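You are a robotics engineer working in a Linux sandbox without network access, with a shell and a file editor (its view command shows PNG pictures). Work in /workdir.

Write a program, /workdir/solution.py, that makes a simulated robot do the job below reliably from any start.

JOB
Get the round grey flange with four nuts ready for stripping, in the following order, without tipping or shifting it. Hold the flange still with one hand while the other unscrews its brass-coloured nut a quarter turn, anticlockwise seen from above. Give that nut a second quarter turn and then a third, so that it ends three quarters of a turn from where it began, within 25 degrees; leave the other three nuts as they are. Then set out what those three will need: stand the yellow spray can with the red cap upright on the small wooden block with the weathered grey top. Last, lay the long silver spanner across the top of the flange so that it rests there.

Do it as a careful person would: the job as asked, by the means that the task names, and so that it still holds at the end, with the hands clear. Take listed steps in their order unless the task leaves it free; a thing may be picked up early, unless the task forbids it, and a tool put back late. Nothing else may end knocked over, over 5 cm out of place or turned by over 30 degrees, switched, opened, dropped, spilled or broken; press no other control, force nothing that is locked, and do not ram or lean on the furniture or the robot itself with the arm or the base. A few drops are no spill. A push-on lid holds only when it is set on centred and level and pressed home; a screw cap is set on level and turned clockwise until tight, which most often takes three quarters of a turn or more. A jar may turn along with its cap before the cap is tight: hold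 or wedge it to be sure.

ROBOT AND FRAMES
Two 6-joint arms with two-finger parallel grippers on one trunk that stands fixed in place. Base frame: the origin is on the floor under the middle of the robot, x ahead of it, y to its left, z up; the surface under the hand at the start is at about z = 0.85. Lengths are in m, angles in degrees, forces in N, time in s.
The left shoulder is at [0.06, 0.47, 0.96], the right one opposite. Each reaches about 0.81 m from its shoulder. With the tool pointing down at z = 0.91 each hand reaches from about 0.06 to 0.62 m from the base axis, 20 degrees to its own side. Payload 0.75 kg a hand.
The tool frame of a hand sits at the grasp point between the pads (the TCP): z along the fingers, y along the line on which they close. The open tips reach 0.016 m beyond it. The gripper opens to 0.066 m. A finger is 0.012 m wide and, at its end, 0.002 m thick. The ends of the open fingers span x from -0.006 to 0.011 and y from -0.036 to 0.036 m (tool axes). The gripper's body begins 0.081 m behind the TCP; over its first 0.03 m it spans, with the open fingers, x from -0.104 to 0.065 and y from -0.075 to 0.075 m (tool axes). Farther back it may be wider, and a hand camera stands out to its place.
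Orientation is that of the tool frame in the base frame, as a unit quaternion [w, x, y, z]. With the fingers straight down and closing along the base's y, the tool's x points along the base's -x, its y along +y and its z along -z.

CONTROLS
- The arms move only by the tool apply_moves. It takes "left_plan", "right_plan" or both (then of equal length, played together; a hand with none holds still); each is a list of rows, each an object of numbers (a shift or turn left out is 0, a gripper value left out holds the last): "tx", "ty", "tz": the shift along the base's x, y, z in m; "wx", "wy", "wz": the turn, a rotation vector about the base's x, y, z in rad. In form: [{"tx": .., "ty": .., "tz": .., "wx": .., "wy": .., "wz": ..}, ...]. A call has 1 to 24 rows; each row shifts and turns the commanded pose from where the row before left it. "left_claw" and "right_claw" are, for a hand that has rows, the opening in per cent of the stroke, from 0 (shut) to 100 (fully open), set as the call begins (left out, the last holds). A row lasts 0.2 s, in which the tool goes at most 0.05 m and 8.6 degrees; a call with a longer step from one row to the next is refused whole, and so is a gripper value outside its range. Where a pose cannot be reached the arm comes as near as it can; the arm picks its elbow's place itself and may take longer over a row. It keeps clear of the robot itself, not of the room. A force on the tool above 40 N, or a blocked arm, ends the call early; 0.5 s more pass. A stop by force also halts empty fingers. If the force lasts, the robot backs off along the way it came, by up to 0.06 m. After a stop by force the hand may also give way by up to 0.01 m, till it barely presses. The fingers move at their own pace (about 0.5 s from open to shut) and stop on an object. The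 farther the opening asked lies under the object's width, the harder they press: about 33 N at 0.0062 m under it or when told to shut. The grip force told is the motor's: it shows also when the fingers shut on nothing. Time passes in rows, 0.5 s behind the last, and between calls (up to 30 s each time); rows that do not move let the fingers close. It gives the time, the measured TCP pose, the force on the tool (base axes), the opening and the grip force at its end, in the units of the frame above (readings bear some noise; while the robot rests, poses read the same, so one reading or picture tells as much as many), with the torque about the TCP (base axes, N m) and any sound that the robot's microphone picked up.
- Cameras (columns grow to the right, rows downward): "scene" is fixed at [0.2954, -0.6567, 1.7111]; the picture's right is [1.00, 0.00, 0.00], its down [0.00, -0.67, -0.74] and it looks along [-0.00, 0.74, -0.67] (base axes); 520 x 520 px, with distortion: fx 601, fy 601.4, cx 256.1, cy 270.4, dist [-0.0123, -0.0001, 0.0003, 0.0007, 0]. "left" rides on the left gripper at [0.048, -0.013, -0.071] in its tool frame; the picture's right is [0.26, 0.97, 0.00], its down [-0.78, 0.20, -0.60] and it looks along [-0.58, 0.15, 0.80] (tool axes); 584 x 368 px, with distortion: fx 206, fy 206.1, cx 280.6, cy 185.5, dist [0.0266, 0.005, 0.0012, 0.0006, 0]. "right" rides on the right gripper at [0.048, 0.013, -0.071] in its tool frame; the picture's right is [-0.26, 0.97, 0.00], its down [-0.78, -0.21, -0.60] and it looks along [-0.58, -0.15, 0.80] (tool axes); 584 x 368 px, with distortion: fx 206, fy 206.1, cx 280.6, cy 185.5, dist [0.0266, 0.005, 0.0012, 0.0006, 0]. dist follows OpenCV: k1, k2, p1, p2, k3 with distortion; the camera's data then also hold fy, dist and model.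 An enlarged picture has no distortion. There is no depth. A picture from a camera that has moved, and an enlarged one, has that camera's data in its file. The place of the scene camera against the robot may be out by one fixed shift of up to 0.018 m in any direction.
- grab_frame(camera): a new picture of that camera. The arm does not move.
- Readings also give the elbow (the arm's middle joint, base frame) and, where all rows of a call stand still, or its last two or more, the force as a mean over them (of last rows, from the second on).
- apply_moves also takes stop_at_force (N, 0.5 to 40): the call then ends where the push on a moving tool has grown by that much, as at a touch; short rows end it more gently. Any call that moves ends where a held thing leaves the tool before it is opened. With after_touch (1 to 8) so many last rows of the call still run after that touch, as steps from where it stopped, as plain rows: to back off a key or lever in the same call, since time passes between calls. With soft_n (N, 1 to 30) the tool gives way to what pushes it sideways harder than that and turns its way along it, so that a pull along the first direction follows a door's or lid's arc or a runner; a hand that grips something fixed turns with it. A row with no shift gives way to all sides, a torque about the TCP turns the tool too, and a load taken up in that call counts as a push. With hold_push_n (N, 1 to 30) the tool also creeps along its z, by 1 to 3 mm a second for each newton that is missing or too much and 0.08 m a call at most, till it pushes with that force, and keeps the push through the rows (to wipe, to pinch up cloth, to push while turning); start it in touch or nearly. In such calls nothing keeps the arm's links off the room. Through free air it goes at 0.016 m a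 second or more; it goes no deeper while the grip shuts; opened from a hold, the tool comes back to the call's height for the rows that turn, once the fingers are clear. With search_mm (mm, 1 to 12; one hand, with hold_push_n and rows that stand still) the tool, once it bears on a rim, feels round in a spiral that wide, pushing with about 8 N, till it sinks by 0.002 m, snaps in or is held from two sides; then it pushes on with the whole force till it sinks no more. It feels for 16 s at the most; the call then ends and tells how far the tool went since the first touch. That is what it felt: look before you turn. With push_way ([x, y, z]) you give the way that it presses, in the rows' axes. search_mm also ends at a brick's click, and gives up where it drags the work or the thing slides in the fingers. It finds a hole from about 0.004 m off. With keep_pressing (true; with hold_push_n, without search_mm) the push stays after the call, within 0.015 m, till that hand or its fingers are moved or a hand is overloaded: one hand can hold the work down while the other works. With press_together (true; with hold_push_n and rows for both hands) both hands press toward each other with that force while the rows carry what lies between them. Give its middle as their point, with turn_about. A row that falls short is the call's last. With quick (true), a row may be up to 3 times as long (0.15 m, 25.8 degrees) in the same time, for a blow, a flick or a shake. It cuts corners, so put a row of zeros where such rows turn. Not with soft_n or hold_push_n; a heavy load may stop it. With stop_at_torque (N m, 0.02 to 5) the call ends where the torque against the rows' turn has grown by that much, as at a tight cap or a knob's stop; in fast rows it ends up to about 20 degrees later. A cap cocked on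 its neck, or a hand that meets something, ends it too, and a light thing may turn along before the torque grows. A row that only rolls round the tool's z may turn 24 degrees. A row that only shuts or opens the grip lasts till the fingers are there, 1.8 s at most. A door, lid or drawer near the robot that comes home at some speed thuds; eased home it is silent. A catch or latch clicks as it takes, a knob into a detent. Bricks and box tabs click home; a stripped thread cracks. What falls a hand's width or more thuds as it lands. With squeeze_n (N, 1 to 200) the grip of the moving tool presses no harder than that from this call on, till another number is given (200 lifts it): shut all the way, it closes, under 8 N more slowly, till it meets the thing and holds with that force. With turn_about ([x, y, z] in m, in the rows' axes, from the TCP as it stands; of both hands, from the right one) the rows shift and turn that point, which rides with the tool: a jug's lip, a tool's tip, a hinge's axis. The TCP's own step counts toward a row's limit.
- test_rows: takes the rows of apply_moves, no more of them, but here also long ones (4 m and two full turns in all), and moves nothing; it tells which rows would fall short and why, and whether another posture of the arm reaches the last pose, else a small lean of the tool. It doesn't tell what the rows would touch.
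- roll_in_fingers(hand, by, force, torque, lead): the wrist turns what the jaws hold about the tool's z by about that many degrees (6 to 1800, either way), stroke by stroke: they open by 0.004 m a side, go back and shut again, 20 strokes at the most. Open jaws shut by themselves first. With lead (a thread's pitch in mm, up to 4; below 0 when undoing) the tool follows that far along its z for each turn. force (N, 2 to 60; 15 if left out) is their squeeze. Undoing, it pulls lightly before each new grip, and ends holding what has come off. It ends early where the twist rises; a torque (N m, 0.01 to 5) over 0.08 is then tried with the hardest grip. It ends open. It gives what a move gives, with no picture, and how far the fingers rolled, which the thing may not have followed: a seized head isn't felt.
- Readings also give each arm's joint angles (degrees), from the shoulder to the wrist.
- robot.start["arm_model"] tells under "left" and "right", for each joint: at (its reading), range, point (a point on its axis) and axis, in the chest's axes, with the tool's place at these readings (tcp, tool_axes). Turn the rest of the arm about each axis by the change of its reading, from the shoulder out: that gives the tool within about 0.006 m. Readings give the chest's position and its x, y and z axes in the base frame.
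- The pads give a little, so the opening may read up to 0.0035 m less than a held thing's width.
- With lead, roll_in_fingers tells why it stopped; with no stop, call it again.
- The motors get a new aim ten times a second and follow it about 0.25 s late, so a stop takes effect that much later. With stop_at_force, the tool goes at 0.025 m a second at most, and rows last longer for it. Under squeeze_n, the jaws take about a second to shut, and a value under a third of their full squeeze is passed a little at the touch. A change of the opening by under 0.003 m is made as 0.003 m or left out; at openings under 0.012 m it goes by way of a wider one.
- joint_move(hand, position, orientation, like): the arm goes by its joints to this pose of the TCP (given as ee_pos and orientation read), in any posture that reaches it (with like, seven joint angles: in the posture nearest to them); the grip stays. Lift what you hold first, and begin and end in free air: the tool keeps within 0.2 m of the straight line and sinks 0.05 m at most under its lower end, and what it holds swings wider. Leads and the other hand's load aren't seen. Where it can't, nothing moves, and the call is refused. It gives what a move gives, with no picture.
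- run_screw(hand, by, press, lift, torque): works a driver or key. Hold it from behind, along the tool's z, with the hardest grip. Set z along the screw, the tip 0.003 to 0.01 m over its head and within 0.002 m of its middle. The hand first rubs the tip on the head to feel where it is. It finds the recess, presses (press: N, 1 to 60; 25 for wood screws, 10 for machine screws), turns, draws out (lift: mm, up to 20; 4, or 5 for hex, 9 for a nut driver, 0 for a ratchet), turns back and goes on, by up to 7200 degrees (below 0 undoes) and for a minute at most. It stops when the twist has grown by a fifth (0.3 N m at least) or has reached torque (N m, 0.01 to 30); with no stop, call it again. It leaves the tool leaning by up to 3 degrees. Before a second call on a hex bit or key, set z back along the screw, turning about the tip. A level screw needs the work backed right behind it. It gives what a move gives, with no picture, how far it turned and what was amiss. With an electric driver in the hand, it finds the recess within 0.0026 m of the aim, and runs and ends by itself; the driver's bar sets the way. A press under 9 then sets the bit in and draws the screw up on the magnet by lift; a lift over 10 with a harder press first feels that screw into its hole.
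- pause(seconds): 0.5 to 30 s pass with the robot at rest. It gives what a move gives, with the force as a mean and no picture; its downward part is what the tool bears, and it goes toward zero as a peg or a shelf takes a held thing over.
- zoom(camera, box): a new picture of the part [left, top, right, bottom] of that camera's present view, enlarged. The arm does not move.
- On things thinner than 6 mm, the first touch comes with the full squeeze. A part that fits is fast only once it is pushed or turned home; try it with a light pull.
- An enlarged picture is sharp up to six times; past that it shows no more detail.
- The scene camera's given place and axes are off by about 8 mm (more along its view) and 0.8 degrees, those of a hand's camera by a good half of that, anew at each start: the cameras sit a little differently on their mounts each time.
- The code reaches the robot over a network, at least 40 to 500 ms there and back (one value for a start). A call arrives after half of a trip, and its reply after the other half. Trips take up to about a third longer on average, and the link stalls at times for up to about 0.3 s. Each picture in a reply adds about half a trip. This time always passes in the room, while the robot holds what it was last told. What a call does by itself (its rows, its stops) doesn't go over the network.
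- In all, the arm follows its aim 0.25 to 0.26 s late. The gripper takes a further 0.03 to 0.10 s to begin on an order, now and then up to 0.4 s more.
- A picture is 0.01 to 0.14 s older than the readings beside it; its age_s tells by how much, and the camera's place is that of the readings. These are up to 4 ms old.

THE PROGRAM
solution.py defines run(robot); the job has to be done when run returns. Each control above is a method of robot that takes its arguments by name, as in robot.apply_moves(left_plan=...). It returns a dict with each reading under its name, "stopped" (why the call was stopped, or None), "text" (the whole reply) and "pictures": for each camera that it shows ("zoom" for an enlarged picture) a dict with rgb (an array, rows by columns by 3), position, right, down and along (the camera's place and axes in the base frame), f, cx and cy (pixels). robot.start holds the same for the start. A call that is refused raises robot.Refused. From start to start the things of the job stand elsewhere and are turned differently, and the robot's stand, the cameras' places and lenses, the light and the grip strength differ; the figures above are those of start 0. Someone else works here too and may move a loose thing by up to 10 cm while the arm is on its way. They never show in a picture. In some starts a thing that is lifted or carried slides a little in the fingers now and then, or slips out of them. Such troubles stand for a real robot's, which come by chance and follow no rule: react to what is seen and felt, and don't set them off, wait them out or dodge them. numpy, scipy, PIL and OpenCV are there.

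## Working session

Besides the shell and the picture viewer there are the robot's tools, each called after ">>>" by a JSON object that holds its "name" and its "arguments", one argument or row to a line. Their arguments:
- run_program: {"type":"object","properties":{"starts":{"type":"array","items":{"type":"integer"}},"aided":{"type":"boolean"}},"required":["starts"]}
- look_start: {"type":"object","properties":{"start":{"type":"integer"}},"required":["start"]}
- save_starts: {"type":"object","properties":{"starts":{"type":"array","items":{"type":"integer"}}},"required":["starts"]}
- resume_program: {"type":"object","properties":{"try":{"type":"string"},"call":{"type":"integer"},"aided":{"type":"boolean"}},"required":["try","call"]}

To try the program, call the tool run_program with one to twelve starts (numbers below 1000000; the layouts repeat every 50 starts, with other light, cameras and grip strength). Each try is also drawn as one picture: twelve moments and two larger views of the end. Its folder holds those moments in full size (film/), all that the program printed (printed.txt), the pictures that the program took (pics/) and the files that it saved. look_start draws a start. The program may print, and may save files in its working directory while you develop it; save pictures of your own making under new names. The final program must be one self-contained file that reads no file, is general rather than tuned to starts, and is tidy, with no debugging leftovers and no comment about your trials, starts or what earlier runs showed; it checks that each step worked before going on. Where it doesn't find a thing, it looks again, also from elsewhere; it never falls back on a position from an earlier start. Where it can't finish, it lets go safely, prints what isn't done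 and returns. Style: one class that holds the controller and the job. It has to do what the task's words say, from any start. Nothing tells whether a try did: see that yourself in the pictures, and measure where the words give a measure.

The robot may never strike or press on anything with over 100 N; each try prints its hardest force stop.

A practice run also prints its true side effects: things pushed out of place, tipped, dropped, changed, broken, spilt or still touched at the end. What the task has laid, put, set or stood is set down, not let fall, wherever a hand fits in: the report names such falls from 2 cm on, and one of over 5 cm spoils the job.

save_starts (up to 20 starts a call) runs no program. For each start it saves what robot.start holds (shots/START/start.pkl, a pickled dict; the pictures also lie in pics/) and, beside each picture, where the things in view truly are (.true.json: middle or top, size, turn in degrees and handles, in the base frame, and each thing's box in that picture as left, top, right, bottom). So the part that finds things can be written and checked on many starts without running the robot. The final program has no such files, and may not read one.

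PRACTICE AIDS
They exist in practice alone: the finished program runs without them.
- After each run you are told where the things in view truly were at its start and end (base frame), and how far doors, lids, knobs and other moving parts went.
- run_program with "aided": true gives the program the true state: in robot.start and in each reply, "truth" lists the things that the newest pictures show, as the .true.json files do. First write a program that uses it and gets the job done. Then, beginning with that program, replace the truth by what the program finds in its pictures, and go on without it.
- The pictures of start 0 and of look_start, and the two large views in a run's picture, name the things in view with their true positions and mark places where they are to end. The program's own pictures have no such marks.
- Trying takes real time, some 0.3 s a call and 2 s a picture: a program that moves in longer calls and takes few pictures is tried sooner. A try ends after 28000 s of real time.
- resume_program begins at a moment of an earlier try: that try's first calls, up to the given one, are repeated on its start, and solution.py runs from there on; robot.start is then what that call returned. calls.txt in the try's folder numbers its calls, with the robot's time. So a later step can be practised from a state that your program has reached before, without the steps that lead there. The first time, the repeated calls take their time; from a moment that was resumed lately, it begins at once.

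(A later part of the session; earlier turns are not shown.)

```bash
cd /workdir; cat src/c_vision.py
```

```text
# -------------------------------------------------------------------- vision

# What the inside of an edge has against its outside, as weights on: lighter,
# darker, bluer, yellower, redder, greener. A clear edge scores 1 or more.
LIGHTER = np.array([9.0, 0, 0, 0, 0, 0])
DARKER = np.array([0, 5.0, 0, 0, 0, 0])
GREYER = np.array([0, 0, 11.0, 0, 0, 0])
YELLOWER = np.array([0, 0, 0, 5.0, 0, 0])
REDDER = np.array([0, 0, 0, 0, 5.0, 0])
GREENER = np.array([0, 0, 0, 0, 0, 5.0])


def project(view, points):
    """Pixels at which points show; those behind the camera land far outside."""
    d = np.asarray(points, float) - view["position"]
    depth = d @ view["along"]
    x, y = (np.clip(d @ view[a] / np.maximum(depth, 1e-4), -4, 4) for a in ("right", "down"))
    k1, k2, p1, p2, k3 = view.get("dist", np.zeros(5))
    r2 = x * x + y * y
    gain = 1 + r2 * (k1 + r2 * (k2 + r2 * k3))
    gain = np.maximum(gain, 0.7)
    u = x * gain + 2 * p1 * x * y + p2 * (r2 + 2 * x * x)
    v = y * gain + p1 * (r2 + 2 * y * y) + 2 * p2 * x * y
    pixels = np.stack([view["f"] * u + view["cx"], view.get("fy", view["f"]) * v + view["cy"]], -1)
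    return np.where(depth[..., None] > 1e-4, pixels, -1e4)


def sample(image, pixels):
    """Image values at an array of pixels; 0 outside the image."""
    count = pixels.size // 2
    table = np.resize(pixels.astype(np.float32), (count // 256 + 1, 256, 2))
    values = cv2.remap(image, table, None, cv2.INTER_LINEAR)
    return values.reshape(-1, *image.shape[2:])[:count].reshape(pixels.shape[:-1] + image.shape[2:])


def colour_maps(rgb):
    """Lightness, blueness and redness of each pixel."""
    r, g, b = cv2.split(cv2.GaussianBlur(rgb.astype(np.float32), (0, 0), 0.7))
    return cv2.merge([(r + g + b) / 765, (b - r) / (b + r + 20), (r - g) / (r + g + 20)])


def make_view(picture):
    """A picture with its colour maps, a mask that is 1 where nothing hides it, and the bench's colour."""
    view = dict(picture, maps=colour_maps(picture["rgb"]), clear=np.ones(picture["rgb"].shape[:2], np.float32))
    return dict(view, wood=wood_colour(view))


def masked(view, hulls, margin):
    """The view without what lies behind these convex hulls, or within a margin of them (degrees)."""
    clear = np.ones_like(view["clear"])
    for hull in hulls:
        ahead = hull[(hull - view["position"]) @ view["along"] > 0.004]
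        if len(ahead) > 2:
            pixels = project(dict(view, dist=np.zeros(5)), ahead)
            cv2.fillConvexPoly(clear, cv2.convexHull(pixels.astype(np.int32)), 0)
    size = 2 * int(np.radians(margin) * view["f"]) + 1
    return dict(view, clear=view["clear"] * cv2.erode(clear, np.ones((size, size))))


def ramp(value, low, high):
    return np.clip((value - low) / (high - low), 0, 1)


def wood_colour(view):
    """Lightness, blueness and redness of the bench top in this view."""
    x, y = np.meshgrid(np.arange(0.25, 0.75, 0.01), np.arange(-0.7, 0.7, 0.01))
    pixels = project(view, np.dstack([x, y, np.full_like(x, BENCH_Z)]))
    seen = sample(view["maps"], pixels)[sample(view["clear"], pixels) > 0.99]
    light, blue, red = seen.T
    wood = seen[(light > 0.35) & (blue < -0.06) & (blue > -0.4) & (red < 0.2)]
    return np.median(wood, axis=0) if len(wood) > 30 else np.array([0.8, -0.18, 0.07])


def surface_classes(maps, wood):
    """How well each pixel matches the surfaces that matter, from 0 to 1."""
    light, blue, red = maps[..., 0] / wood[0], maps[..., 1] - wood[1], maps[..., 2] - wood[2]
    plain = ramp(blue, 0.45, 0.35) * ramp(np.abs(red + 0.05), 0.16, 0.10)
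    return dict(
        wood=ramp(blue, 0.08, 0.03) * ramp(blue, -0.22, -0.14) * ramp(light, 0.35, 0.5) * ramp(red, 0.2, 0.12),
        flange=plain * ramp(blue, 0.11, 0.17) * ramp(light, 0.3, 0.42) * ramp(light, 0.98, 0.86),
        block=plain * ramp(blue, 0.01, 0.05) * ramp(blue, 0.20, 0.15) * ramp(light, 0.42, 0.55) * ramp(light, 1.04, 0.96),
        beam=plain * ramp(blue + light - 1, 0.04, 0.12) * ramp(light, 0.98, 1.04),
        spanner=plain * ramp(blue, 0.04, 0.13) * ramp(light, 0.35, 0.5),
        red=ramp(red, 0.15, 0.25) * ramp(maps[..., 1], -0.15, -0.25) * ramp(light, 0.1, 0.2),
        yellow=ramp(blue, -0.18, -0.32) * ramp(red, 0.14, 0.07) * ramp(light, 0.15, 0.3))


def surfaces_at(view, points):
    """The surface classes that show at points, 0 where they are hidden, and which of the points show."""
    pixels = project(view, points)
    clear = sample(view["clear"], pixels) > 0.99
    classes = surface_classes(sample(view["maps"], pixels), view["wood"])
    return {surface: match * clear for surface, match in classes.items()}, clear


def templates(name, u, v):
    """(surface, region, weight) triples that describe a flat-topped thing from above."""
    def box(length, width):
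        return (np.abs(u) < length / 2) & (np.abs(v) < width / 2)

    r = np.hypot(u, v)
    if name == "flange":
        return [("flange", (r > BORE_R + 0.003) & (r < FLANGE_R - 0.003), 1.0),
                ("flange", (r > FLANGE_R + 0.01) & (r < FLANGE_R + 0.04), -0.8),
                ("flange", r < BORE_R - 0.005, -0.15)]
    if name == "spanner":
        beside = (np.abs(u) < 0.09) & (np.abs(np.abs(v) - 0.022) < 0.006)
        beyond = (np.abs(np.abs(u) - 0.165) < 0.02) & (np.abs(v) < 0.008)
        return [("spanner", box(0.24, 0.010), 1.0), ("spanner", beside & (v > 0), -0.6),
                ("spanner", beside & (v < 0), -0.6), ("spanner", beyond, -0.5)]
    length, width, _ = BLOCK if name == "block" else BEAM
    return [(name, box(length - 0.006, width - 0.006), 1.0),
            (name, box(length + 0.05, width + 0.05) & ~box(length + 0.01, width + 0.01), -0.9)]


def peaks(points, scores, apart, count):
    """Indices of the best scores whose points lie this far apart."""
    found, scores = [], scores.copy()
    while len(found) < count and scores.max(initial=0) > 0.15:
        found.append(scores.argmax())
        scores[np.linalg.norm(points - points[found[-1]], axis=1) < apart] = -1
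    return found


def search_flat(view, name, near, reach):
    """The likeliest places of a flat-topped thing that stands level with a point, within reach: [(pose, score)]."""
    step = 0.003 if name == "spanner" else 0.004
    half = int(dict(flange=0.12, block=0.12, spanner=0.19, beam=0.25)[name] / step)
    span = int(reach / step) + half
    x, y = np.meshgrid(*[np.arange(-span, span + 1) * step] * 2)
    feet = near + np.dstack([x, y, np.zeros_like(x)])
    classes, clear = surfaces_at(view, feet + TOP[name] * UP)

    def mean_over(surface, region, least):
        kernel = (region / region.sum()).astype(np.float32)
        total, seen = (cv2.filter2D(a.astype(np.float32), -1, kernel, borderType=cv2.BORDER_CONSTANT)
                       for a in (classes[surface], clear))
        return total / np.maximum(seen, least)

    u, v = np.meshgrid(*[np.arange(-half, half + 1) * step] * 2)
    yaws = np.arange(0.0, 180.0, dict(flange=180, block=9, spanner=3, beam=4)[name])
    scores = np.array([sum(weight * mean_over(surface, region, 0.5 if weight > 0 else 0.3)
                           for surface, region, weight in templates(name, c * u + s * v, c * v - s * u))
                       for c, s, _ in map(bearing, yaws)])
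    inside = np.hypot(x, y) <= reach
    feet, best, yaw = feet[inside], scores.max(axis=0)[inside], yaws[scores.argmax(axis=0)][inside]
    count, flips = (10, (0, 180)) if name == "spanner" else (5, (0,))
    return [((feet[k], turn(UP, yaw[k] + flip)), best[k]) for k in peaks(feet, best, 0.04, count) for flip in flips]


# Spots on and beside the can: whether red or yellow, the weight, and the place toward the eye, aside and up.
CAN_SPOTS = np.array(
    [(red, 1, *(radius * bearing(angle)[:2]), height) for red, radius, heights in [
        (1, CAP_R, (0.197, 0.213, 0.229)), (1, CAN_R, (0.037, 0.050, 0.178)), (0, CAN_R, (0.012, 0.024, 0.063, 0.115, 0.165))]
     for height in heights for angle in (-55, 0, 55)]
    + [(height > 0.18, -1, 0, side * (CAN_R + 0.006), height) for side in (1, -1) for height in (0.08, 0.14, 0.20, 0.22)]
    + [(1, -1, -CAP_R, aside, CAN_H + 0.008) for aside in (-0.01, 0.01)])


def search_can(view, near, reach, slant):
    """The likeliest places of the upright can, about level with a point and within reach: [(pose, score)]."""
    x, y, z = np.meshgrid(*[np.arange(-reach, reach, 0.004)] * 2, 0.004 * np.arange(-int(2 * slant - 1), int(2 * slant)))
    feet = near + np.stack([x, y, z], -1)[np.hypot(x, y) <= reach]
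    if reach > 0.1:
        classes = surfaces_at(view, feet[:, None] + np.outer(CAN_H / 2 + np.array([0, 0.03, 0.09]), UP))[0]
        feet = feet[(classes["yellow"] + classes["red"]).max(axis=1) > 0.3]
    red, weights, places = CAN_SPOTS[:, 0] > 0, CAN_SPOTS[:, 1], CAN_SPOTS[:, 2:]
    aside = np.cross(UP, view["position"] - feet)
    aside /= np.linalg.norm(aside, axis=1, keepdims=True)
    axes = np.stack([np.cross(aside, UP), aside, np.broadcast_to(UP, aside.shape)], axis=1)
    classes, clear = surfaces_at(view, feet[:, None] + places @ axes)
    scores = np.where(red, classes["red"], classes["yellow"]) @ weights / np.maximum(clear[:, weights > 0].sum(axis=1), 18)
    return [((feet[k], np.eye(3)), scores[k]) for k in peaks(feet, scores, 0.012, 8)]


def line(a, b, count, kind):
    """Edge points (position, direction, kind) from a to b, with the inside on their left."""
    a, b = np.asarray(a, float), np.asarray(b, float)
    along = (np.arange(count)[:, None] + 0.5) / count
    return np.c_[a + along * (b - a), np.tile(np.r_[(b - a) / np.linalg.norm(b - a), kind], (count, 1))]


def arc(radius, z, start, end, count, kind, centre=(0.0, 0.0)):
    a = np.radians(start + (end - start) * (np.arange(count) + 0.5) / count)
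    way = np.sign(end - start)
    return np.c_[centre[0] + radius * np.cos(a), centre[1] + radius * np.sin(a), np.full(count, z),
                 -way * np.sin(a), way * np.cos(a), np.zeros(count), np.tile(kind, (count, 1))]


def polygon(corners, z, spacing, kind):
    pairs = zip(corners, corners[1:] + corners[:1])
    return np.vstack([line([*a, z], [*b, z], max(2, round(level_distance(a, b) / spacing)), kind) for a, b in pairs])


def facing(eye, radius):
    """Headings between which a round upright thing's wall faces the eye."""
    half = np.degrees(np.arccos(min(1.0, radius / max(np.hypot(eye[0], eye[1]), 1e-6))))
    return heading(eye) - half, heading(eye) + half


def flanks(eye, radius, low, high, count, kind):
    left, right = (radius * bearing(a) for a in facing(eye, radius))
    return np.vstack([line(right + low * UP, right + high * UP, count, kind),
                      line(left + high * UP, left + low * UP, count, kind)])


def flange_outline(eye):
    start, end = facing(eye, FLANGE_R)
    count = int((end - start) / 5)
    parts = [arc(FLANGE_R, FLANGE_H, end, start + 360, 72 - count, GREYER),
             arc(BORE_R, FLANGE_H, 360, 0, 40, LIGHTER + GREYER)]
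    if count > 8:
        parts += [arc(FLANGE_R, FLANGE_H, start + 10, end - 10, count, LIGHTER),
                  arc(FLANGE_R, 0.0, start + 10, end - 10, count // 2, (GREYER + DARKER) / 2),
                  flanks(eye, FLANGE_R, 0.003, FLANGE_H - 0.003, 3, GREYER)]
    return np.vstack(parts)


def nut_outline(eye):
    """The brass nut's top face, with a corner on the x axis, and the end of its stud."""
    corners = [tuple(NUT_FLATS / np.sqrt(3) * bearing(60 * k)[:2]) for k in range(6)]
    edges = polygon(corners, BRASS_TOP, 0.0012, YELLOWER + LIGHTER)
    start, end = facing(eye, STUD_R)
    return np.vstack([edges, arc(STUD_R, BRASS_TOP, start, end, 10, DARKER)])


def can_outline(eye):
    """The can's flanks, the edges of its label and of the two red bands on it, and its cap."""
    start, end = facing(eye, CAN_R)
    front = start + 15, end - 15
    parts = [flanks(eye, CAN_R, 0.061, 0.164, 14, YELLOWER), flanks(eye, CAP_R, 0.196, 0.225, 10, REDDER)]
    parts += [arc(radius, z, *front, 10, kind) for radius, z, kind in [
        (CAN_R, 0.0064, YELLOWER), (CAN_R, 0.0311, REDDER), (CAN_R, 0.0559, GREENER),
        (CAN_R, 0.1726, REDDER), (CAN_R, 0.1848, GREENER), (CAP_R, 0.1906, REDDER)]]
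    if eye[2] > CAN_H:
        parts.append(arc(0.0258, CAN_H, end + 35, start + 325, 14, REDDER))
    return np.vstack(parts)


def slab_outline(size, kind):
    x, y = size[0] / 2, size[1] / 2
    return polygon([(x, y), (-x, y), (-x, -y), (x, -y)], size[2], size[1] / 14, kind)


def spanner_outline(eye):
    """The spanner with its ring at -x and its open jaw at +x."""
    w, z, kind = SPANNER_W / 2, SPANNER_H, GREYER + LIGHTER / 2
    jaw = [(0.100, -w), (0.111, -0.0193), (0.128, -0.0175), (0.134, -0.0098), (0.116, -0.0098), (0.111, 0.0)]
    jaw += [(x, -y) for x, y in reversed(jaw[:-1])]
    return np.vstack([line([-0.10, -w, z], [0.098, -w, z], 36, kind), line([0.098, w, z], [-0.10, w, z], 36, kind),
                      arc(0.016, z, 35, 325, 18, kind, (-0.118, 0)), arc(0.010, z, 360, 0, 12, kind, (-0.118, 0))]
                     + [line([*a, z], [*b, z], 3, kind) for a, b in zip(jaw, jaw[1:])])


def fingers_outline(gap):
    """The ends of both fingers as the hand's own camera sees them, in the tool frame."""
    corners = np.array([(0.0136, 0.0132, -0.025), (0.0085, 0.0027, 0), (0.0085, -0.0003, 0),
                        (-0.0009, -0.0003, 0), (-0.0099, 0.0022, -0.025)]) + [0, gap / 2, TIP_Z]
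    edges = [(corners[0], corners[1]), (corners[2], corners[3]), (corners[3], corners[4])]
    edges += [(b * [1, -1, 1], a * [1, -1, 1]) for a, b in edges]
    return np.vstack([line(a, b, 12, DARKER) for a, b in edges])


OUTLINES = dict(flange=flange_outline, can=can_outline, spanner=spanner_outline,
                block=lambda eye: slab_outline(BLOCK, 1.3 * GREYER),
                beam=lambda eye: slab_outline(BEAM, (LIGHTER + GREYER) * 0.7))


LEAST_MATCH = dict(flange=0.5, can=0.55, spanner=0.66, block=0.5, beam=0.4)
KNOWN_SCORE = 0.45  # what the last known pose counts for beside those that a search comes up with


def nudged(pose, change):
    """A pose shifted by change[:3] and turned about its own origin by the rotation vector change[3:]."""
    return pose[0] + change[:3], Rotation.from_rotvec(change[3:]).as_matrix() @ pose[1]


def find_edges(view, pixels, normals, kinds, window):
    """For each point, the offset along its normal to the likeliest edge, and that edge's strength."""
    blur = max(1.0, window / 4)
    steps = np.arange(-int(2.5 * window + 3 * blur), int(2.5 * window + 3 * blur) + 1)
    spots = pixels[:, None] + steps[None, :, None] * normals[:, None]
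    sideways = blur * normals[:, None, ::-1] * [1, -1]
    profile = sum(sample(view["maps"], spots + k * sideways) for k in (-1, 0, 1)) / 3
    fall = -gaussian_filter1d(profile, blur, axis=1, order=1, mode="nearest") * 2.5 * np.hypot(blur, 1.2)
    response = (np.maximum(np.stack([fall, -fall], -1), 0).reshape(*fall.shape[:2], 6) * kinds[:, None]).sum(-1)
    response *= gaussian_filter1d(sample(view["clear"], spots), blur, axis=1) > 0.98
    before, middle, after = response[:, :-2], response[:, 1:-1], response[:, 2:]
    peak = (middle > before) & (middle >= after) & (before > 0) & (after > 0)
    score = peak * np.tanh(middle) * np.exp(-0.5 * (steps[1:-1] / window) ** 2)
    row, best = np.arange(len(pixels)), score.argmax(axis=1)
    a, b, c = before[row, best], middle[row, best], after[row, best]
    offset = steps[1:-1][best] + 0.5 * (c - a) / np.maximum(2 * b - a - c, 1e-6)
    found = score[row, best] > 0.01
    return np.where(found, offset, 0.0), found * ramp(b, 0.15, 0.7)


def fit(view, outline, guess, spread, window):
    """Draw an outline onto the picture's edges.

    spread holds how far the guess may be off (x, y, z in m, then turns about them in
    degrees) and window how far its edges may be from the true ones (m). Returns the
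    pose, the share of the visible outline that lies on edges, and the share visible.
    """
    prior = np.r_[spread[:3], np.radians(spread[3:])] ** -2.0
    pose = guess
    middle = place(guess, outline(local(guess, view["position"]))[:, :3]).mean(axis=0)
    scale = view["f"] / np.linalg.norm(middle - view["position"])
    finest = max(1.2, 0.0006 * scale)
    for width in np.r_[np.geomspace(max(window * scale, finest), finest, 9), finest, finest]:
        edges = outline(local(pose, view["position"]))
        pixels = project(view, place(pose, edges[:, :3]))
        along = project(view, place(pose, edges[:, :3] + 1e-4 * edges[:, 3:6])) - pixels
        normals = along[:, ::-1] * [-1, 1] / (np.linalg.norm(along, axis=1, keepdims=True) + 1e-12)
        visible = sample(view["clear"], pixels) > 0.99
        offset, strength = find_edges(view, pixels, normals, edges[:, 6:], width)
        slopes = np.stack([((project(view, place(nudged(pose, 1e-5 * axis), edges[:, :3])) - pixels)
                            * normals).sum(axis=1) / 1e-5 for axis in np.eye(6)], axis=1) * visible[:, None]
        strayed = np.r_[pose[0] - guess[0], rotvec(pose[1] @ guess[1].T)]
        change = np.zeros(6)
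        for _ in range(4):
            weight = strength / (1 + ((offset - slopes @ change) / (0.6 * width)) ** 2) ** 2 / width ** 2
            change = np.linalg.solve(slopes.T @ (weight[:, None] * slopes) + np.diag(prior),
                                     slopes.T @ (weight * offset) - prior * strayed)
        pose = nudged(pose, change)
    on_edge = strength * (np.abs(offset - slopes @ change) < 1.3 * finest) * visible
    return pose, float(on_edge.sum() / max(visible.sum(), 1)), float(visible.mean())


def face_brass(view, flange):
    """The flange's pose turned so that its x axis points at the brass nut, and how clear that is.

    Anticlockwise from the brass nut come the bright, the black and the rusty one.
    """
    yaws = np.arange(0, 360, 2)
    ring = [0.0075 * bearing(a) + z * UP for a in range(0, 360, 30) for z in (FLANGE_H + 0.008, FLANGE_H + 0.013)]
    pixels = project(view, place(flange, [BOLT_R * bearing(yaw) + np.array(ring) for yaw in yaws]))
    maps, clear = sample(view["maps"], pixels), sample(view["clear"], pixels) > 0.99
    face = project(view, place(flange, [[r * bearing(yaw) + FLANGE_H * UP for yaw in yaws] for r in (0.036, 0.070)]))
    grey = np.median(sample(view["maps"], face)[sample(view["clear"], face) >= sample(view["clear"], face).max()], axis=0)
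    light, blue, red = maps[..., 0] / grey[0], maps[..., 1] - grey[1], maps[..., 2] - grey[2]
    looks = [2 * ramp(blue, -0.15, -0.45) * ramp(red / np.minimum(blue, -0.01), -0.42, -0.3),
             ramp(light, 1.05, 1.5) * ramp(blue, -0.2, -0.12),
             ramp(light, 0.85, 0.5) * ramp(blue, -0.2, -0.12),
             1.5 * ramp(red, 0.08, 0.22) * ramp(red / np.minimum(blue, -0.01), -0.35, -0.47)]
    score = sum(np.roll((look * clear).mean(axis=1), -45 * k) for k, look in enumerate(looks))
    score = gaussian_filter1d(score, 1.5, mode="wrap")
    best = score.argmax()
    rival = score[np.abs(wrap(yaws - yaws[best])) > 30].max()
    return (flange[0], flange[1] @ turn(UP, yaws[best])), float(score[best] - rival)


def fit_nut(view, flange):
    """The brass nut's pose, with a corner on its x axis, and how well that fits."""
    fits = []
    for offset in [np.zeros(3)] + [0.004 * bearing(a) for a in range(30, 360, 60)]:
        guesses = [compose(flange, ([BOLT_R, 0, 0] + offset, turn(UP, yaw))) for yaw in range(0, 60, 15)]
        fits += [fit(view, nut_outline, guess, [0.002, 0.002, 0.0005, 0.01, 0.01, 10], 0.002) for guess in guesses]
        pose, support, visible = max(fits, key=lambda result: result[1])
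        if support > 0.8:
            break
    return pose, support * min(1.0, visible / 0.5)


def through_nut(flange, fitted):
    """The flange's pose turned to point exactly at the fitted nut, if that fit is good."""
    nut, support = fitted
    return (flange[0], flange[1] @ turn(UP, heading(local(flange, nut[0])))) if support > 0.4 else flange


def search(view, name, near, reach, slant):
    """The likeliest poses of a thing whose foot is level with a point and within reach of it: [(pose, score)]."""
    return search_can(view, near, reach, slant) if name == "can" else search_flat(view, name, near, reach)


def best_fit(view, name, candidates, slant):
    """The best of the scored poses, drawn onto the edges, or None. The view's level may be off by slant degrees."""
    spread = [0.02, 0.02, 0.004 * slant, slant, slant, 0.01 if name in ("flange", "can") else 8]
    best, most, by_edges = None, LEAST_MATCH[name], 0.85 if name == "spanner" else 0.5
    for pose, score in candidates:
        fitted, support, visible = fit(view, OUTLINES[name], pose, spread, 0.005 if name == "can" else 0.008)
        match = by_edges * support * min(1.0, visible / 0.4) + (1 - by_edges) * score
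        if match > most:
            best, most = fitted, match
    return best


def locate(view, name, known, reach, slant):
    """The pose of a thing that is within reach of a known pose, or None."""
    return best_fit(view, name, search(view, name, known[0], reach, slant) + [(known, KNOWN_SCORE)], slant)


RESTS_ON = dict(can="block", spanner="flange")
LEANING = 6  # the slant allowed for a spanner that may lie with one end on something
CAN_POINTS = np.array([CAN_R * bearing(a) + z * UP for a in range(0, 360, 30) for z in (0, 0.06, 0.12, CAN_H)])
FLANGE_POINTS = np.array([(FLANGE_R + 0.002) * bearing(a) + z * UP for a in range(0, 360, 15) for z in (0, FLANGE_H)])
CORES = dict(can=0.5 * CAN_POINTS[::4] + 0.01 * UP, spanner=np.outer(np.linspace(-0.11, 0.11, 9), [1, 0, 0]))


def seek(view, layout, name, near, reach, slant):
    """Locate a thing on the bench or on top of what it belongs on, leaving out what hides it or looks like it."""
    if name != "can" and "can" in layout:
        view = masked(view, [place(layout["can"], CAN_POINTS)], 0)
    base = RESTS_ON.get(name)
    searched = masked(view, [place(layout[base], FLANGE_POINTS)], 0) if base == "flange" and base in layout else view
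    candidates = search(searched, name, on_bench(*near[:2])[0], reach, slant)
    if base in layout and level_distance(layout[base][0], near) < reach + 0.07:
        candidates = [(pose, score) for pose, score in candidates
                      if thing_distance(base, layout[base], place(pose, CORES[name])).min() > 0]
        candidates += search(searched, name, layout[base][0] + TOP[base] * UP, 0.07, slant)
    if name in layout:
        candidates.append((layout[name], KNOWN_SCORE))
    seen = best_fit(view, name, candidates, slant)
    return best_fit(view, name, candidates, LEANING) if seen is None and name == "spanner" else seen


def at_rest(name, seen):
    """A seen pose set level on the bench, or the can on the block. A raised spanner keeps its height and slope."""
    height = seen[0][2] - BENCH_Z
    if name == "spanner" and height > 0.011:
        return seen[0], turn(UP, yaw_of(seen)) @ turn([0, -1, 0], slope_of(seen))
    return shifted(on_bench(*seen[0][:2], yaw_of(seen)), (name == "can" and height > BLOCK[2] / 2) * BLOCK[2] * UP)
```

```bash
cd /workdir; cat src/d_body.py src/e_plan.py
```

```text
# ------------------------------------------------- the robot's body in the room

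def finger_corners(side, gap):
    """Corners of one finger's hull in the tool frame: four at the tip, the middle and the root."""
    y = gap / 2 + np.array([0, 0.003, 0.003, 0, 0.003, 0.022, 0.021, 0.003, 0.004, 0.022, 0.022, 0.004])
    x = [0.0085, 0.0085, -0.0015, -0.0015, 0.030, 0.030, -0.029, -0.029, 0.02, 0.02, -0.02, -0.02]
    z = [TIP_Z] * 4 + [-0.045, -0.045, -0.052, -0.052] + [-0.076] * 4
    return np.c_[x, side * y, z]


def finger_tips(gap):
    return np.vstack([finger_corners(side, gap)[:4] for side in (1, -1)])


def finger_points(gap):
    hulls = [finger_corners(side, gap) for side in (1, -1)]
    return np.vstack([c[:4] + t * (c[4:8] - c[:4]) for c in hulls for t in np.linspace(0, 1, 6)] + [c[8:] for c in hulls])


# Rail, wrist, hand camera and the two parts of the camera block: low and high corners in the tool frame.
BODY_BOXES = np.array([[(-0.020, -0.075, -0.098), (0.020, 0.075, -0.075)],
                       [(-0.031, -0.031, -0.230), (0.029, 0.031, -0.078)],
                       [(0.020, -0.027, -0.097), (0.067, 0.027, -0.072)],
                       [(-0.090, -0.022, -0.142), (-0.030, 0.022, -0.107)],
                       [(-0.118, -0.022, -0.133), (-0.088, 0.022, -0.096)]])


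def box_surface(low, high, spacing=0.02):
    axes = [np.linspace(a, b, int((b - a) / spacing) + 2) for a, b in zip(low, high)]
    grid = np.stack(np.meshgrid(*axes), -1).reshape(-1, 3)
    return grid[(np.isclose(grid, low) | np.isclose(grid, high)).any(axis=1)]


BODY_POINTS = np.vstack([box_surface(*box) for box in BODY_BOXES])


def box_distance(points, low, high):
    beyond = np.maximum(low - points, points - high)
    return np.linalg.norm(np.maximum(beyond, 0), axis=-1) + np.minimum(beyond.max(axis=-1), 0)


def post_distance(points, radius, height):
    radial, above = np.hypot(points[..., 0], points[..., 1]) - radius, points[..., 2] - height
    return np.hypot(np.maximum(radial, 0), np.maximum(above, 0)) + np.minimum(np.maximum(radial, above), 0)


def hand_distance(points, gap):
    """Distance to a hand from points given in its tool frame."""
    taper = ramp(points[:, 2:], TIP_Z, -0.045)
    high = [0.0085, gap / 2 + 0.003, TIP_Z] + taper * [0.022, 0.019, 0]
    low = [-0.0015, -gap / 2 - 0.003, -0.076] - taper * [0.028, 0.019, 0]
    return np.min([0.92 * box_distance(points, low, high)] + [box_distance(points, *box) for box in BODY_BOXES], axis=0)


def thing_distance(name, pose, points):
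    """Distance from points in the room to one thing, to the flange's nuts or to the other hand."""
    p = local(pose, points)
    if name == "hand":
        return hand_distance(p, FULL_GAP)
    if name == "nuts":
        return np.min([post_distance(p - BOLT_R * bearing(a), 0.012, STUD_TOP) for a in (0, 90, 180, 270)], axis=0)
    if name in ("flange", "can"):
        return post_distance(p, FLANGE_R if name == "flange" else CAN_R, TOP[name])
    sizes = dict(block=[BLOCK], beam=[BEAM, (BEAM[0] - 0.04, 0.015, NAIL_TOP)], spanner=[(SPANNER_L, 0.04, SPANNER_H)])
    return np.min([box_distance(p, (-x / 2, -y / 2, -1), (x / 2, y / 2, z)) for x, y, z in sizes[name]], axis=0)


def room_clearance(layout, points, but=()):
    """The least distance from points to the things of a layout."""
    return min([thing_distance(name, pose, points).min() for name, pose in layout.items() if name not in but] + [1.0])


def reach_slack(hand, pose):
    """How much farther out the wrist could go at this height."""
    wrist = pose[0] - WRIST_TO_TCP * pose[1][:, 2] - SHOULDER[hand]
    lowest_elbow = UPPER_ARM * np.cos(MAX_DROOP)
    if wrist[2] > (UPPER_ARM + FOREARM) * np.cos(MAX_DROOP):
        farthest = np.sqrt(max((UPPER_ARM + FOREARM) ** 2 - wrist[2] ** 2, 0))
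    else:
        farthest = UPPER_ARM * np.sin(MAX_DROOP) + np.sqrt(max(FOREARM ** 2 - (wrist[2] - lowest_elbow) ** 2, 0))
    return farthest - np.hypot(wrist[0], wrist[1])


def elbow_and_wrist(hand, pose):
    wrist = pose[0] - WRIST_TO_TCP * pose[1][:, 2] - SHOULDER[hand]
    span = np.linalg.norm(wrist)
    bend = np.arccos(np.clip((UPPER_ARM ** 2 + span ** 2 - FOREARM ** 2) / (2 * UPPER_ARM * span), -1, 1))
    droop = np.arccos(wrist[2] / span) - bend
    elbow = UPPER_ARM * (np.sin(droop) * bearing(heading(wrist)) + np.cos(droop) * UP)
    return SHOULDER[hand] + elbow, SHOULDER[hand] + wrist


def wrist_angles(hand, pose):
    """The wrist's bend, and the turn that is left to its roll joint beside the forearm's twist."""
    elbow, wrist = elbow_and_wrist(hand, pose)
    along, aside = (wrist - elbow) / np.linalg.norm(wrist - elbow), bearing(azimuth(hand, wrist) + 90)
    m = np.array([np.cross(aside, along), aside, along]) @ pose[1]
    roll = heading([m[0, 0] + m[1, 1], m[1, 0] - m[0, 1]]) - heading(m[:, 2])
    return np.degrees(np.arccos(np.clip(m[2, 2], -1, 1))), roll


def within_reach(hand, pose, slack=0.02):
    """The pose, drawn toward the shoulder as far as the arm's length and the wrist's bend demand."""
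    inward = -bearing(azimuth(hand, pose[0]))
    pose = shifted(pose, max(slack - reach_slack(hand, pose), 0) * inward)
    while level_distance(pose[0], SHOULDER[hand]) > 0.25 and wrist_angles(hand, pose)[0] > MAX_WRIST_BEND:
        pose = shifted(pose, 0.01 * inward)
    return pose


def arm_hulls(hand, pose, gap):
    """Corners of the convex parts of a hand and its forearm: the fingers first."""
    parts = [finger_corners(side, gap) for side in (1, -1)] + [list(product(*box.T)) for box in BODY_BOXES]
    cube = np.array(list(product((-0.03, 0.03), repeat=3)))
    return [place(pose, part) for part in parts] + [np.vstack([joint + cube for joint in elbow_and_wrist(hand, pose)])]


def arm_coordinates(hand, pose):
    """A pose as heading, distance and height from the shoulder, swing from upright, and roll."""
    toward = azimuth(hand, pose[0])
    axes = turn(UP, -toward) @ pose[1]
    swing = swing_between(-UP, axes[:, 2])
    roll = heading(-Rotation.from_rotvec(-swing).apply(axes[:, 0]))
    return np.array([toward, level_distance(pose[0], SHOULDER[hand]), pose[0][2], swing[0], swing[1], roll])


def arm_pose(hand, coordinates):
    toward, distance, height, *swing, roll = coordinates
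    position = SHOULDER[hand] * [1, 1, 0] + distance * bearing(toward) + height * UP
    return position, turn(UP, toward) @ Rotation.from_rotvec([*swing, 0]).as_matrix() @ tool_axes(roll, 90)


def arm_clearance(layout, hand, pose, but=()):
    """The least distance from the forearm and elbow to the things of a layout."""
    elbow, wrist = elbow_and_wrist(hand, pose)
    forearm = np.linspace(elbow, wrist, 12)
    return min(room_clearance(layout, forearm, but) - 0.035, room_clearance(layout, elbow[None], but) - 0.055)


def hand_clearance(layout, hand, pose, gap, but=()):
    """The least distance from a hand and its arm to the things of a layout."""
    points = place(pose, np.vstack([finger_points(gap), BODY_POINTS]))
    return min(room_clearance(layout, points, but), arm_clearance(layout, hand, pose, but))


def lack(clearance, wanted):
    """A cost that is 0 from the wanted clearance on and 1 where none is left."""
    return np.maximum(1 - np.asarray(clearance) / wanted, 0) ** 2


def route(layout, hand, start, goal, gap, load=None, lowest=0.0):
    """Poses from start to goal: up, round the shoulder and down, as low as the things allow.

    load holds points of what the hand carries, in its tool frame.
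    """
    def clearance(pose):
        carried = 1.0 if load is None else room_clearance(layout, place(pose, load)) + 0.012
        return min(hand_clearance(layout, hand, pose, gap), carried)

    a, b = arm_coordinates(hand, start), arm_coordinates(hand, goal)
    wanted = min(0.035, clearance(start) - 0.002, clearance(goal) - 0.002)
    choices = []
    for cruise in np.arange(max(min(a[2], b[2], 1.2), lowest), 1.29, 0.03):
        over = [np.r_[end[:2], max(end[2], cruise), end[3:]] for end in (a, b)]
        across = [within_reach(hand, arm_pose(hand, c)) for c in np.linspace(*over, 11)]
        choices.append((min(map(clearance, across)), across))
        if choices[-1][0] >= wanted:
            break
    return max(choices, key=lambda choice: choice[0])[1] + [goal]


# ------------------------------------------------------------------ planning

NUT_GAP, NUT_HOVER, STROKE_ROOM = 0.034, 0.030, 66.0
PRESS_DEPTH = 0.03  # how far below a surface the soft arm aims when it presses on it
SPANNER_GAP, CAP_GRIP_Z = 0.040, 0.216
SPANNER_POINTS = np.array([(x, y * (1 if abs(x) > 0.09 else 0.4), 0)
                           for x in np.linspace(-0.5, 0.5, 13) * SPANNER_L for y in (-0.019, 0.019)])
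LOAD_POINTS = dict(can=CAN_POINTS, spanner=SPANNER_POINTS)
CAN_FOOTING = np.array([r * bearing(a) for r in (0.02, 0.05) for a in range(0, 360, 30)])
WIDE_GAP = 0.062

# The right hand's pose in the flange's frame and its opening, the left hand's lean and the yaw from
# which it has room to turn, and the optimiser's figures from which these follow.
Hold = namedtuple("Hold", "cost pose gap lean yaw choice")


def nut_pose(flange, yaw, lean):
    """The left hand round the brass nut, leaning by a level rotation vector (degrees)."""
    axes = Rotation.from_rotvec([*lean, 0], degrees=True).as_matrix() @ tool_axes(yaw, 90)
    return place(flange, [BOLT_R, 0, FLANGE_H + 0.0125]) - axes[:, 2] * (TIP_Z - 0.0035), axes


def press_pose(spot, yaw, pitch, roll=0.0, gap=0.0):
    """A hand with the lowest corner of its fingertips on a spot."""
    axes = tool_axes(yaw, pitch, roll)
    tips = finger_tips(gap) @ axes.T
    weights = np.exp((tips[:, 2].min() - tips[:, 2]) / 0.001)
    return spot - weights @ tips / weights.sum(), axes


def cap_pose(foot, pitch):
    """The right hand round the cap of a can whose foot is here."""
    return foot + CAP_GRIP_Z * UP, tool_axes(azimuth("right", foot), pitch)


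def plan_hold(layout, as_read, failed, like=None):
    """How both hands fit onto the flange, clear of each other and of the other things.

    as_read gives a hand's pose in its arm's readings, for which the joints' limits hold.
    The plan keeps away from those that have failed, and near an earlier one if that is given.
    """
    flange, ajar = layout["flange"], finger_points(NUT_GAP)
    toward = {hand: azimuth(hand, flange[0]) for hand in HANDS}

    def pressing(gap, angle, radius, slant, pitch, roll):
        spot = flange[0] - radius * bearing(toward["right"] + angle) + FLANGE_H * UP
        return press_pose(spot, toward["right"] + slant, pitch, roll, gap)

    def cost(choice, gap):
        angle, radius, slant, pitch, roll, yaw, *lean = choice
        right = pressing(gap, *choice[:5])
        left = [nut_pose(flange, toward["left"] + yaw + turned, lean) for turned in np.linspace(0, STROKE_ROOM, 4)]
        raised = [backed(left[0], NUT_HOVER), backed(left[3], NUT_HOVER), backed(left[1], 0.07)]
        fingers, body = place(right, finger_points(gap)), place(right, BODY_POINTS)
        points = np.vstack([fingers, body])
        apart = hand_distance(np.vstack([local(pose, points) for pose in left + raised]), NUT_GAP).min()
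        left_points = np.vstack([place(pose, ajar) for pose in left] + [place(pose, BODY_POINTS) for pose in left[::3]])
        aimed = as_read("right", right)
        slack = dict(right=reach_slack("right", aimed), left=reach_slack("left", raised[0]))
        sunk = [shifted(aimed, -share * PRESS_DEPTH * UP) for share in (0.5, 1)]
        bends, rolls = np.abs([wrist_angles("right", pose) for pose in sunk]).T
        novelty = [np.linalg.norm(place(compose(flange, hold.pose), BODY_POINTS) - body, axis=1).mean() for hold in failed]
        return (1.5 * lack(apart, 0.03) + 8 * lack(apart, 0.015)
                + 2 * lack(slack["right"], 0.008) + 0.1 * lack(slack["right"], 0.03)
                + 0.1 * lack(reach_slack("right", sunk[1]), 0.008)
                + 0.8 * lack(bends.min(), 12) + 3 * lack(MAX_WRIST_ROLL - rolls.max(), 30) + lack(novelty, 0.06).sum()
                + 2 * lack(slack["left"], 0.015) + 0.5 * lack(slack["left"], 0.04)
                + 3 * lack(min(body[:, 2].min() - BENCH_Z, thing_distance("flange", flange, body).min()), 0.018)
                + 2 * lack(thing_distance("nuts", flange, points).min(), 0.010)
                + 8 * lack(thing_distance("flange", flange, fingers).min() + 0.01, 0.01)
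                + 2 * lack(FLANGE_R - radius, 0.015)
                + 3 * lack(hand_clearance(layout, "right", right, gap, but=["flange"]), 0.025)
                + 3 * lack(room_clearance(layout, left_points, but=["flange"]), 0.015)
                + 0.08 * (roll / 90) ** 2 + 0.08 * (slant / 45) ** 2 + 0.05 * ((45 - pitch) / 25) ** 2
                + 0.2 * (np.hypot(*lean) / 22) ** 2 + 0.3 * (np.hypot(*lean) / 22) ** 6)

    if like:
        leeway = [6, 0.008, 3, 3, 5, 0.1, 0.1, 0.1]
        ranges = [(like.gap, np.c_[like.choice - leeway, like.choice + leeway])]
    else:
        ranges = 2 * [(gap, [(-130, 130), (0.040, 0.071), (-50, 50), (14, 65), rolls, (-150, 150 - STROKE_ROOM), (-26, 26), (-26, 26)])
                      for gap, rolls in [(0.0, (-100, 100)), (WIDE_GAP, (15, 110)), (WIDE_GAP, (-110, -15))]]
    plans = []
    for seed, (gap, bounds) in enumerate(ranges):
        best = differential_evolution(cost, bounds, args=(gap,), popsize=9, maxiter=25 if like else 60, tol=0, seed=seed,
                                      mutation=(0.4, 0.9), recombination=0.8, strategy="randtobest1bin", polish=False)
        pose = relative(flange, pressing(gap, *best.x[:5]))
        plans.append(Hold(best.fun, pose, gap, best.x[6:], toward["left"] + best.x[5], best.x))
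        if best.fun < 0.6:
            break
    return min(plans, key=lambda plan: plan.cost)


def bareness(layout, views, points):
    """For each point, how surely one of the views sees through it to bare bench or a known thing, from 0 to 1."""
    def through(view):
        classes, clear = surfaces_at(view, points)
        ray = points - view["position"]
        behind = points + ray * (BENCH_Z - points[..., 2:]) / ray[..., 2:]
        known = [thing_distance(name, pose, behind) < 0.004 for name, pose in without(layout, "can", "spanner").items()]
        return np.maximum(classes["wood"], 0.9 * clear * np.any(known, axis=0))

    return np.max([through(view) for view in views], axis=0)


def spots_aside(layout, hold):
    """Spots of the bench where the can would be out of the pressing arm's way, the nearest first."""
    can, others, pressing = layout["can"][0], without(layout, "can"), compose(layout["flange"], hold.pose)

    def suits(spot):
        path = np.vstack([foot + CAN_POINTS for foot in np.linspace(can, spot, 5)[1:]])
        return (0.30 < level_distance(spot, SHOULDER["right"]) < 0.55 and room_clearance(others, path) > 0.02
                and hand_clearance(dict(can=on_bench(*spot[:2])), "right", pressing, hold.gap) > 0.055)

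    spots = [can + distance * bearing(way) for distance in np.arange(0.06, 0.26, 0.02) for way in range(0, 360, 15)]
    return list(filter(suits, spots))


def awkwardness(layout, pose, but):
    """A cost for a pose of the left hand round the spanner that lies near the arm's limits or near things."""
    above, wrist, roll = backed(pose, 0.04), elbow_and_wrist("left", pose)[1], wrist_angles("left", pose)[1]
    points = place(pose, np.vstack([finger_points(SPANNER_GAP), BODY_POINTS]))
    return (3 * lack(0.03 - level_distance(within_reach("left", above, 0.04)[0], above[0]), 0.03)
            + 3 * lack(MAX_WRIST_ROLL - abs(roll), 40) + 0.2 * (roll / 120) ** 2
            + 3 * lack(level_distance(wrist, SHOULDER["left"]) - 0.08, 0.08)
            + 3 * lack(hand_clearance(layout, "left", pose, SPANNER_GAP, but), 0.03)
            + 3 * lack(thing_distance("nuts", layout["flange"], points).min(), 0.012))


def plan_places(layout, views, failed):
    """For each way between the nuts, the cost and the pose in the flange's frame that keep the spanner's ends freest.

    failed holds the ways in which it has not come to lie level.
    """
    ends = np.array([[[(side * x, y, 0) for y in np.linspace(-0.026, 0.026, 5)] for x in (0.105, 0.12, 0.135, 0.15)]
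                     for side in (1, -1)])

    def option(way, skew, shift):
        across = shift * bearing(way + skew) + FLANGE_H * UP, turn(UP, way + skew)
        laid = compose(layout["flange"], across)
        blocked = 1 - bareness(layout, views, place(laid, ends)).mean(axis=2)
        return (4 * lack(room_clearance(layout, place(laid, SPANNER_POINTS), ["flange", "spanner"]), 0.025)
                + (3 * blocked.max(axis=1) + 3 * blocked.mean(axis=1)).sum()
                + 0.3 * (skew / 12) ** 2 + 0.4 * (shift / 0.024) ** 2
                + 3 * sum(abs(wrap(way - other, 180)) < 45 for other in failed)), across

    return [min((option(way, skew, shift) for skew in range(-12, 13, 6) for shift in 0.008 * np.arange(-3, 4)),
                key=lambda choice: choice[0]) for way in (45, 135, 225, 315)]


def plan_spanner(layout, views, failed):
    """The left hand's pose in the spanner's frame, and the spanner's in the flange's, that suit picking and laying."""
    raised = bool(layout["spanner"][0][2] > BENCH_Z)
    places, plans = plan_places(layout, views, failed), []
    for along, yaw, pitch in product((0, -0.022, 0.022), (0, 180), (88, 80, 72, 64, 56)):
        grip = press_pose(np.array([along, 0, -0.006 * raised]), yaw, pitch)
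        picking = (awkwardness(layout, compose(layout["spanner"], grip), ["spanner"] + ["flange"] * raised)
                   + 0.5 * ((88 - pitch) / 30) ** 2 + 25 * abs(along))
        for cost, across in places:
            laying = awkwardness(layout, compose(compose(layout["flange"], across), grip), ["flange", "spanner"])
            plans.append((picking + cost + laying, grip, across))
    return min(plans, key=lambda plan: plan[0])[1:]
```

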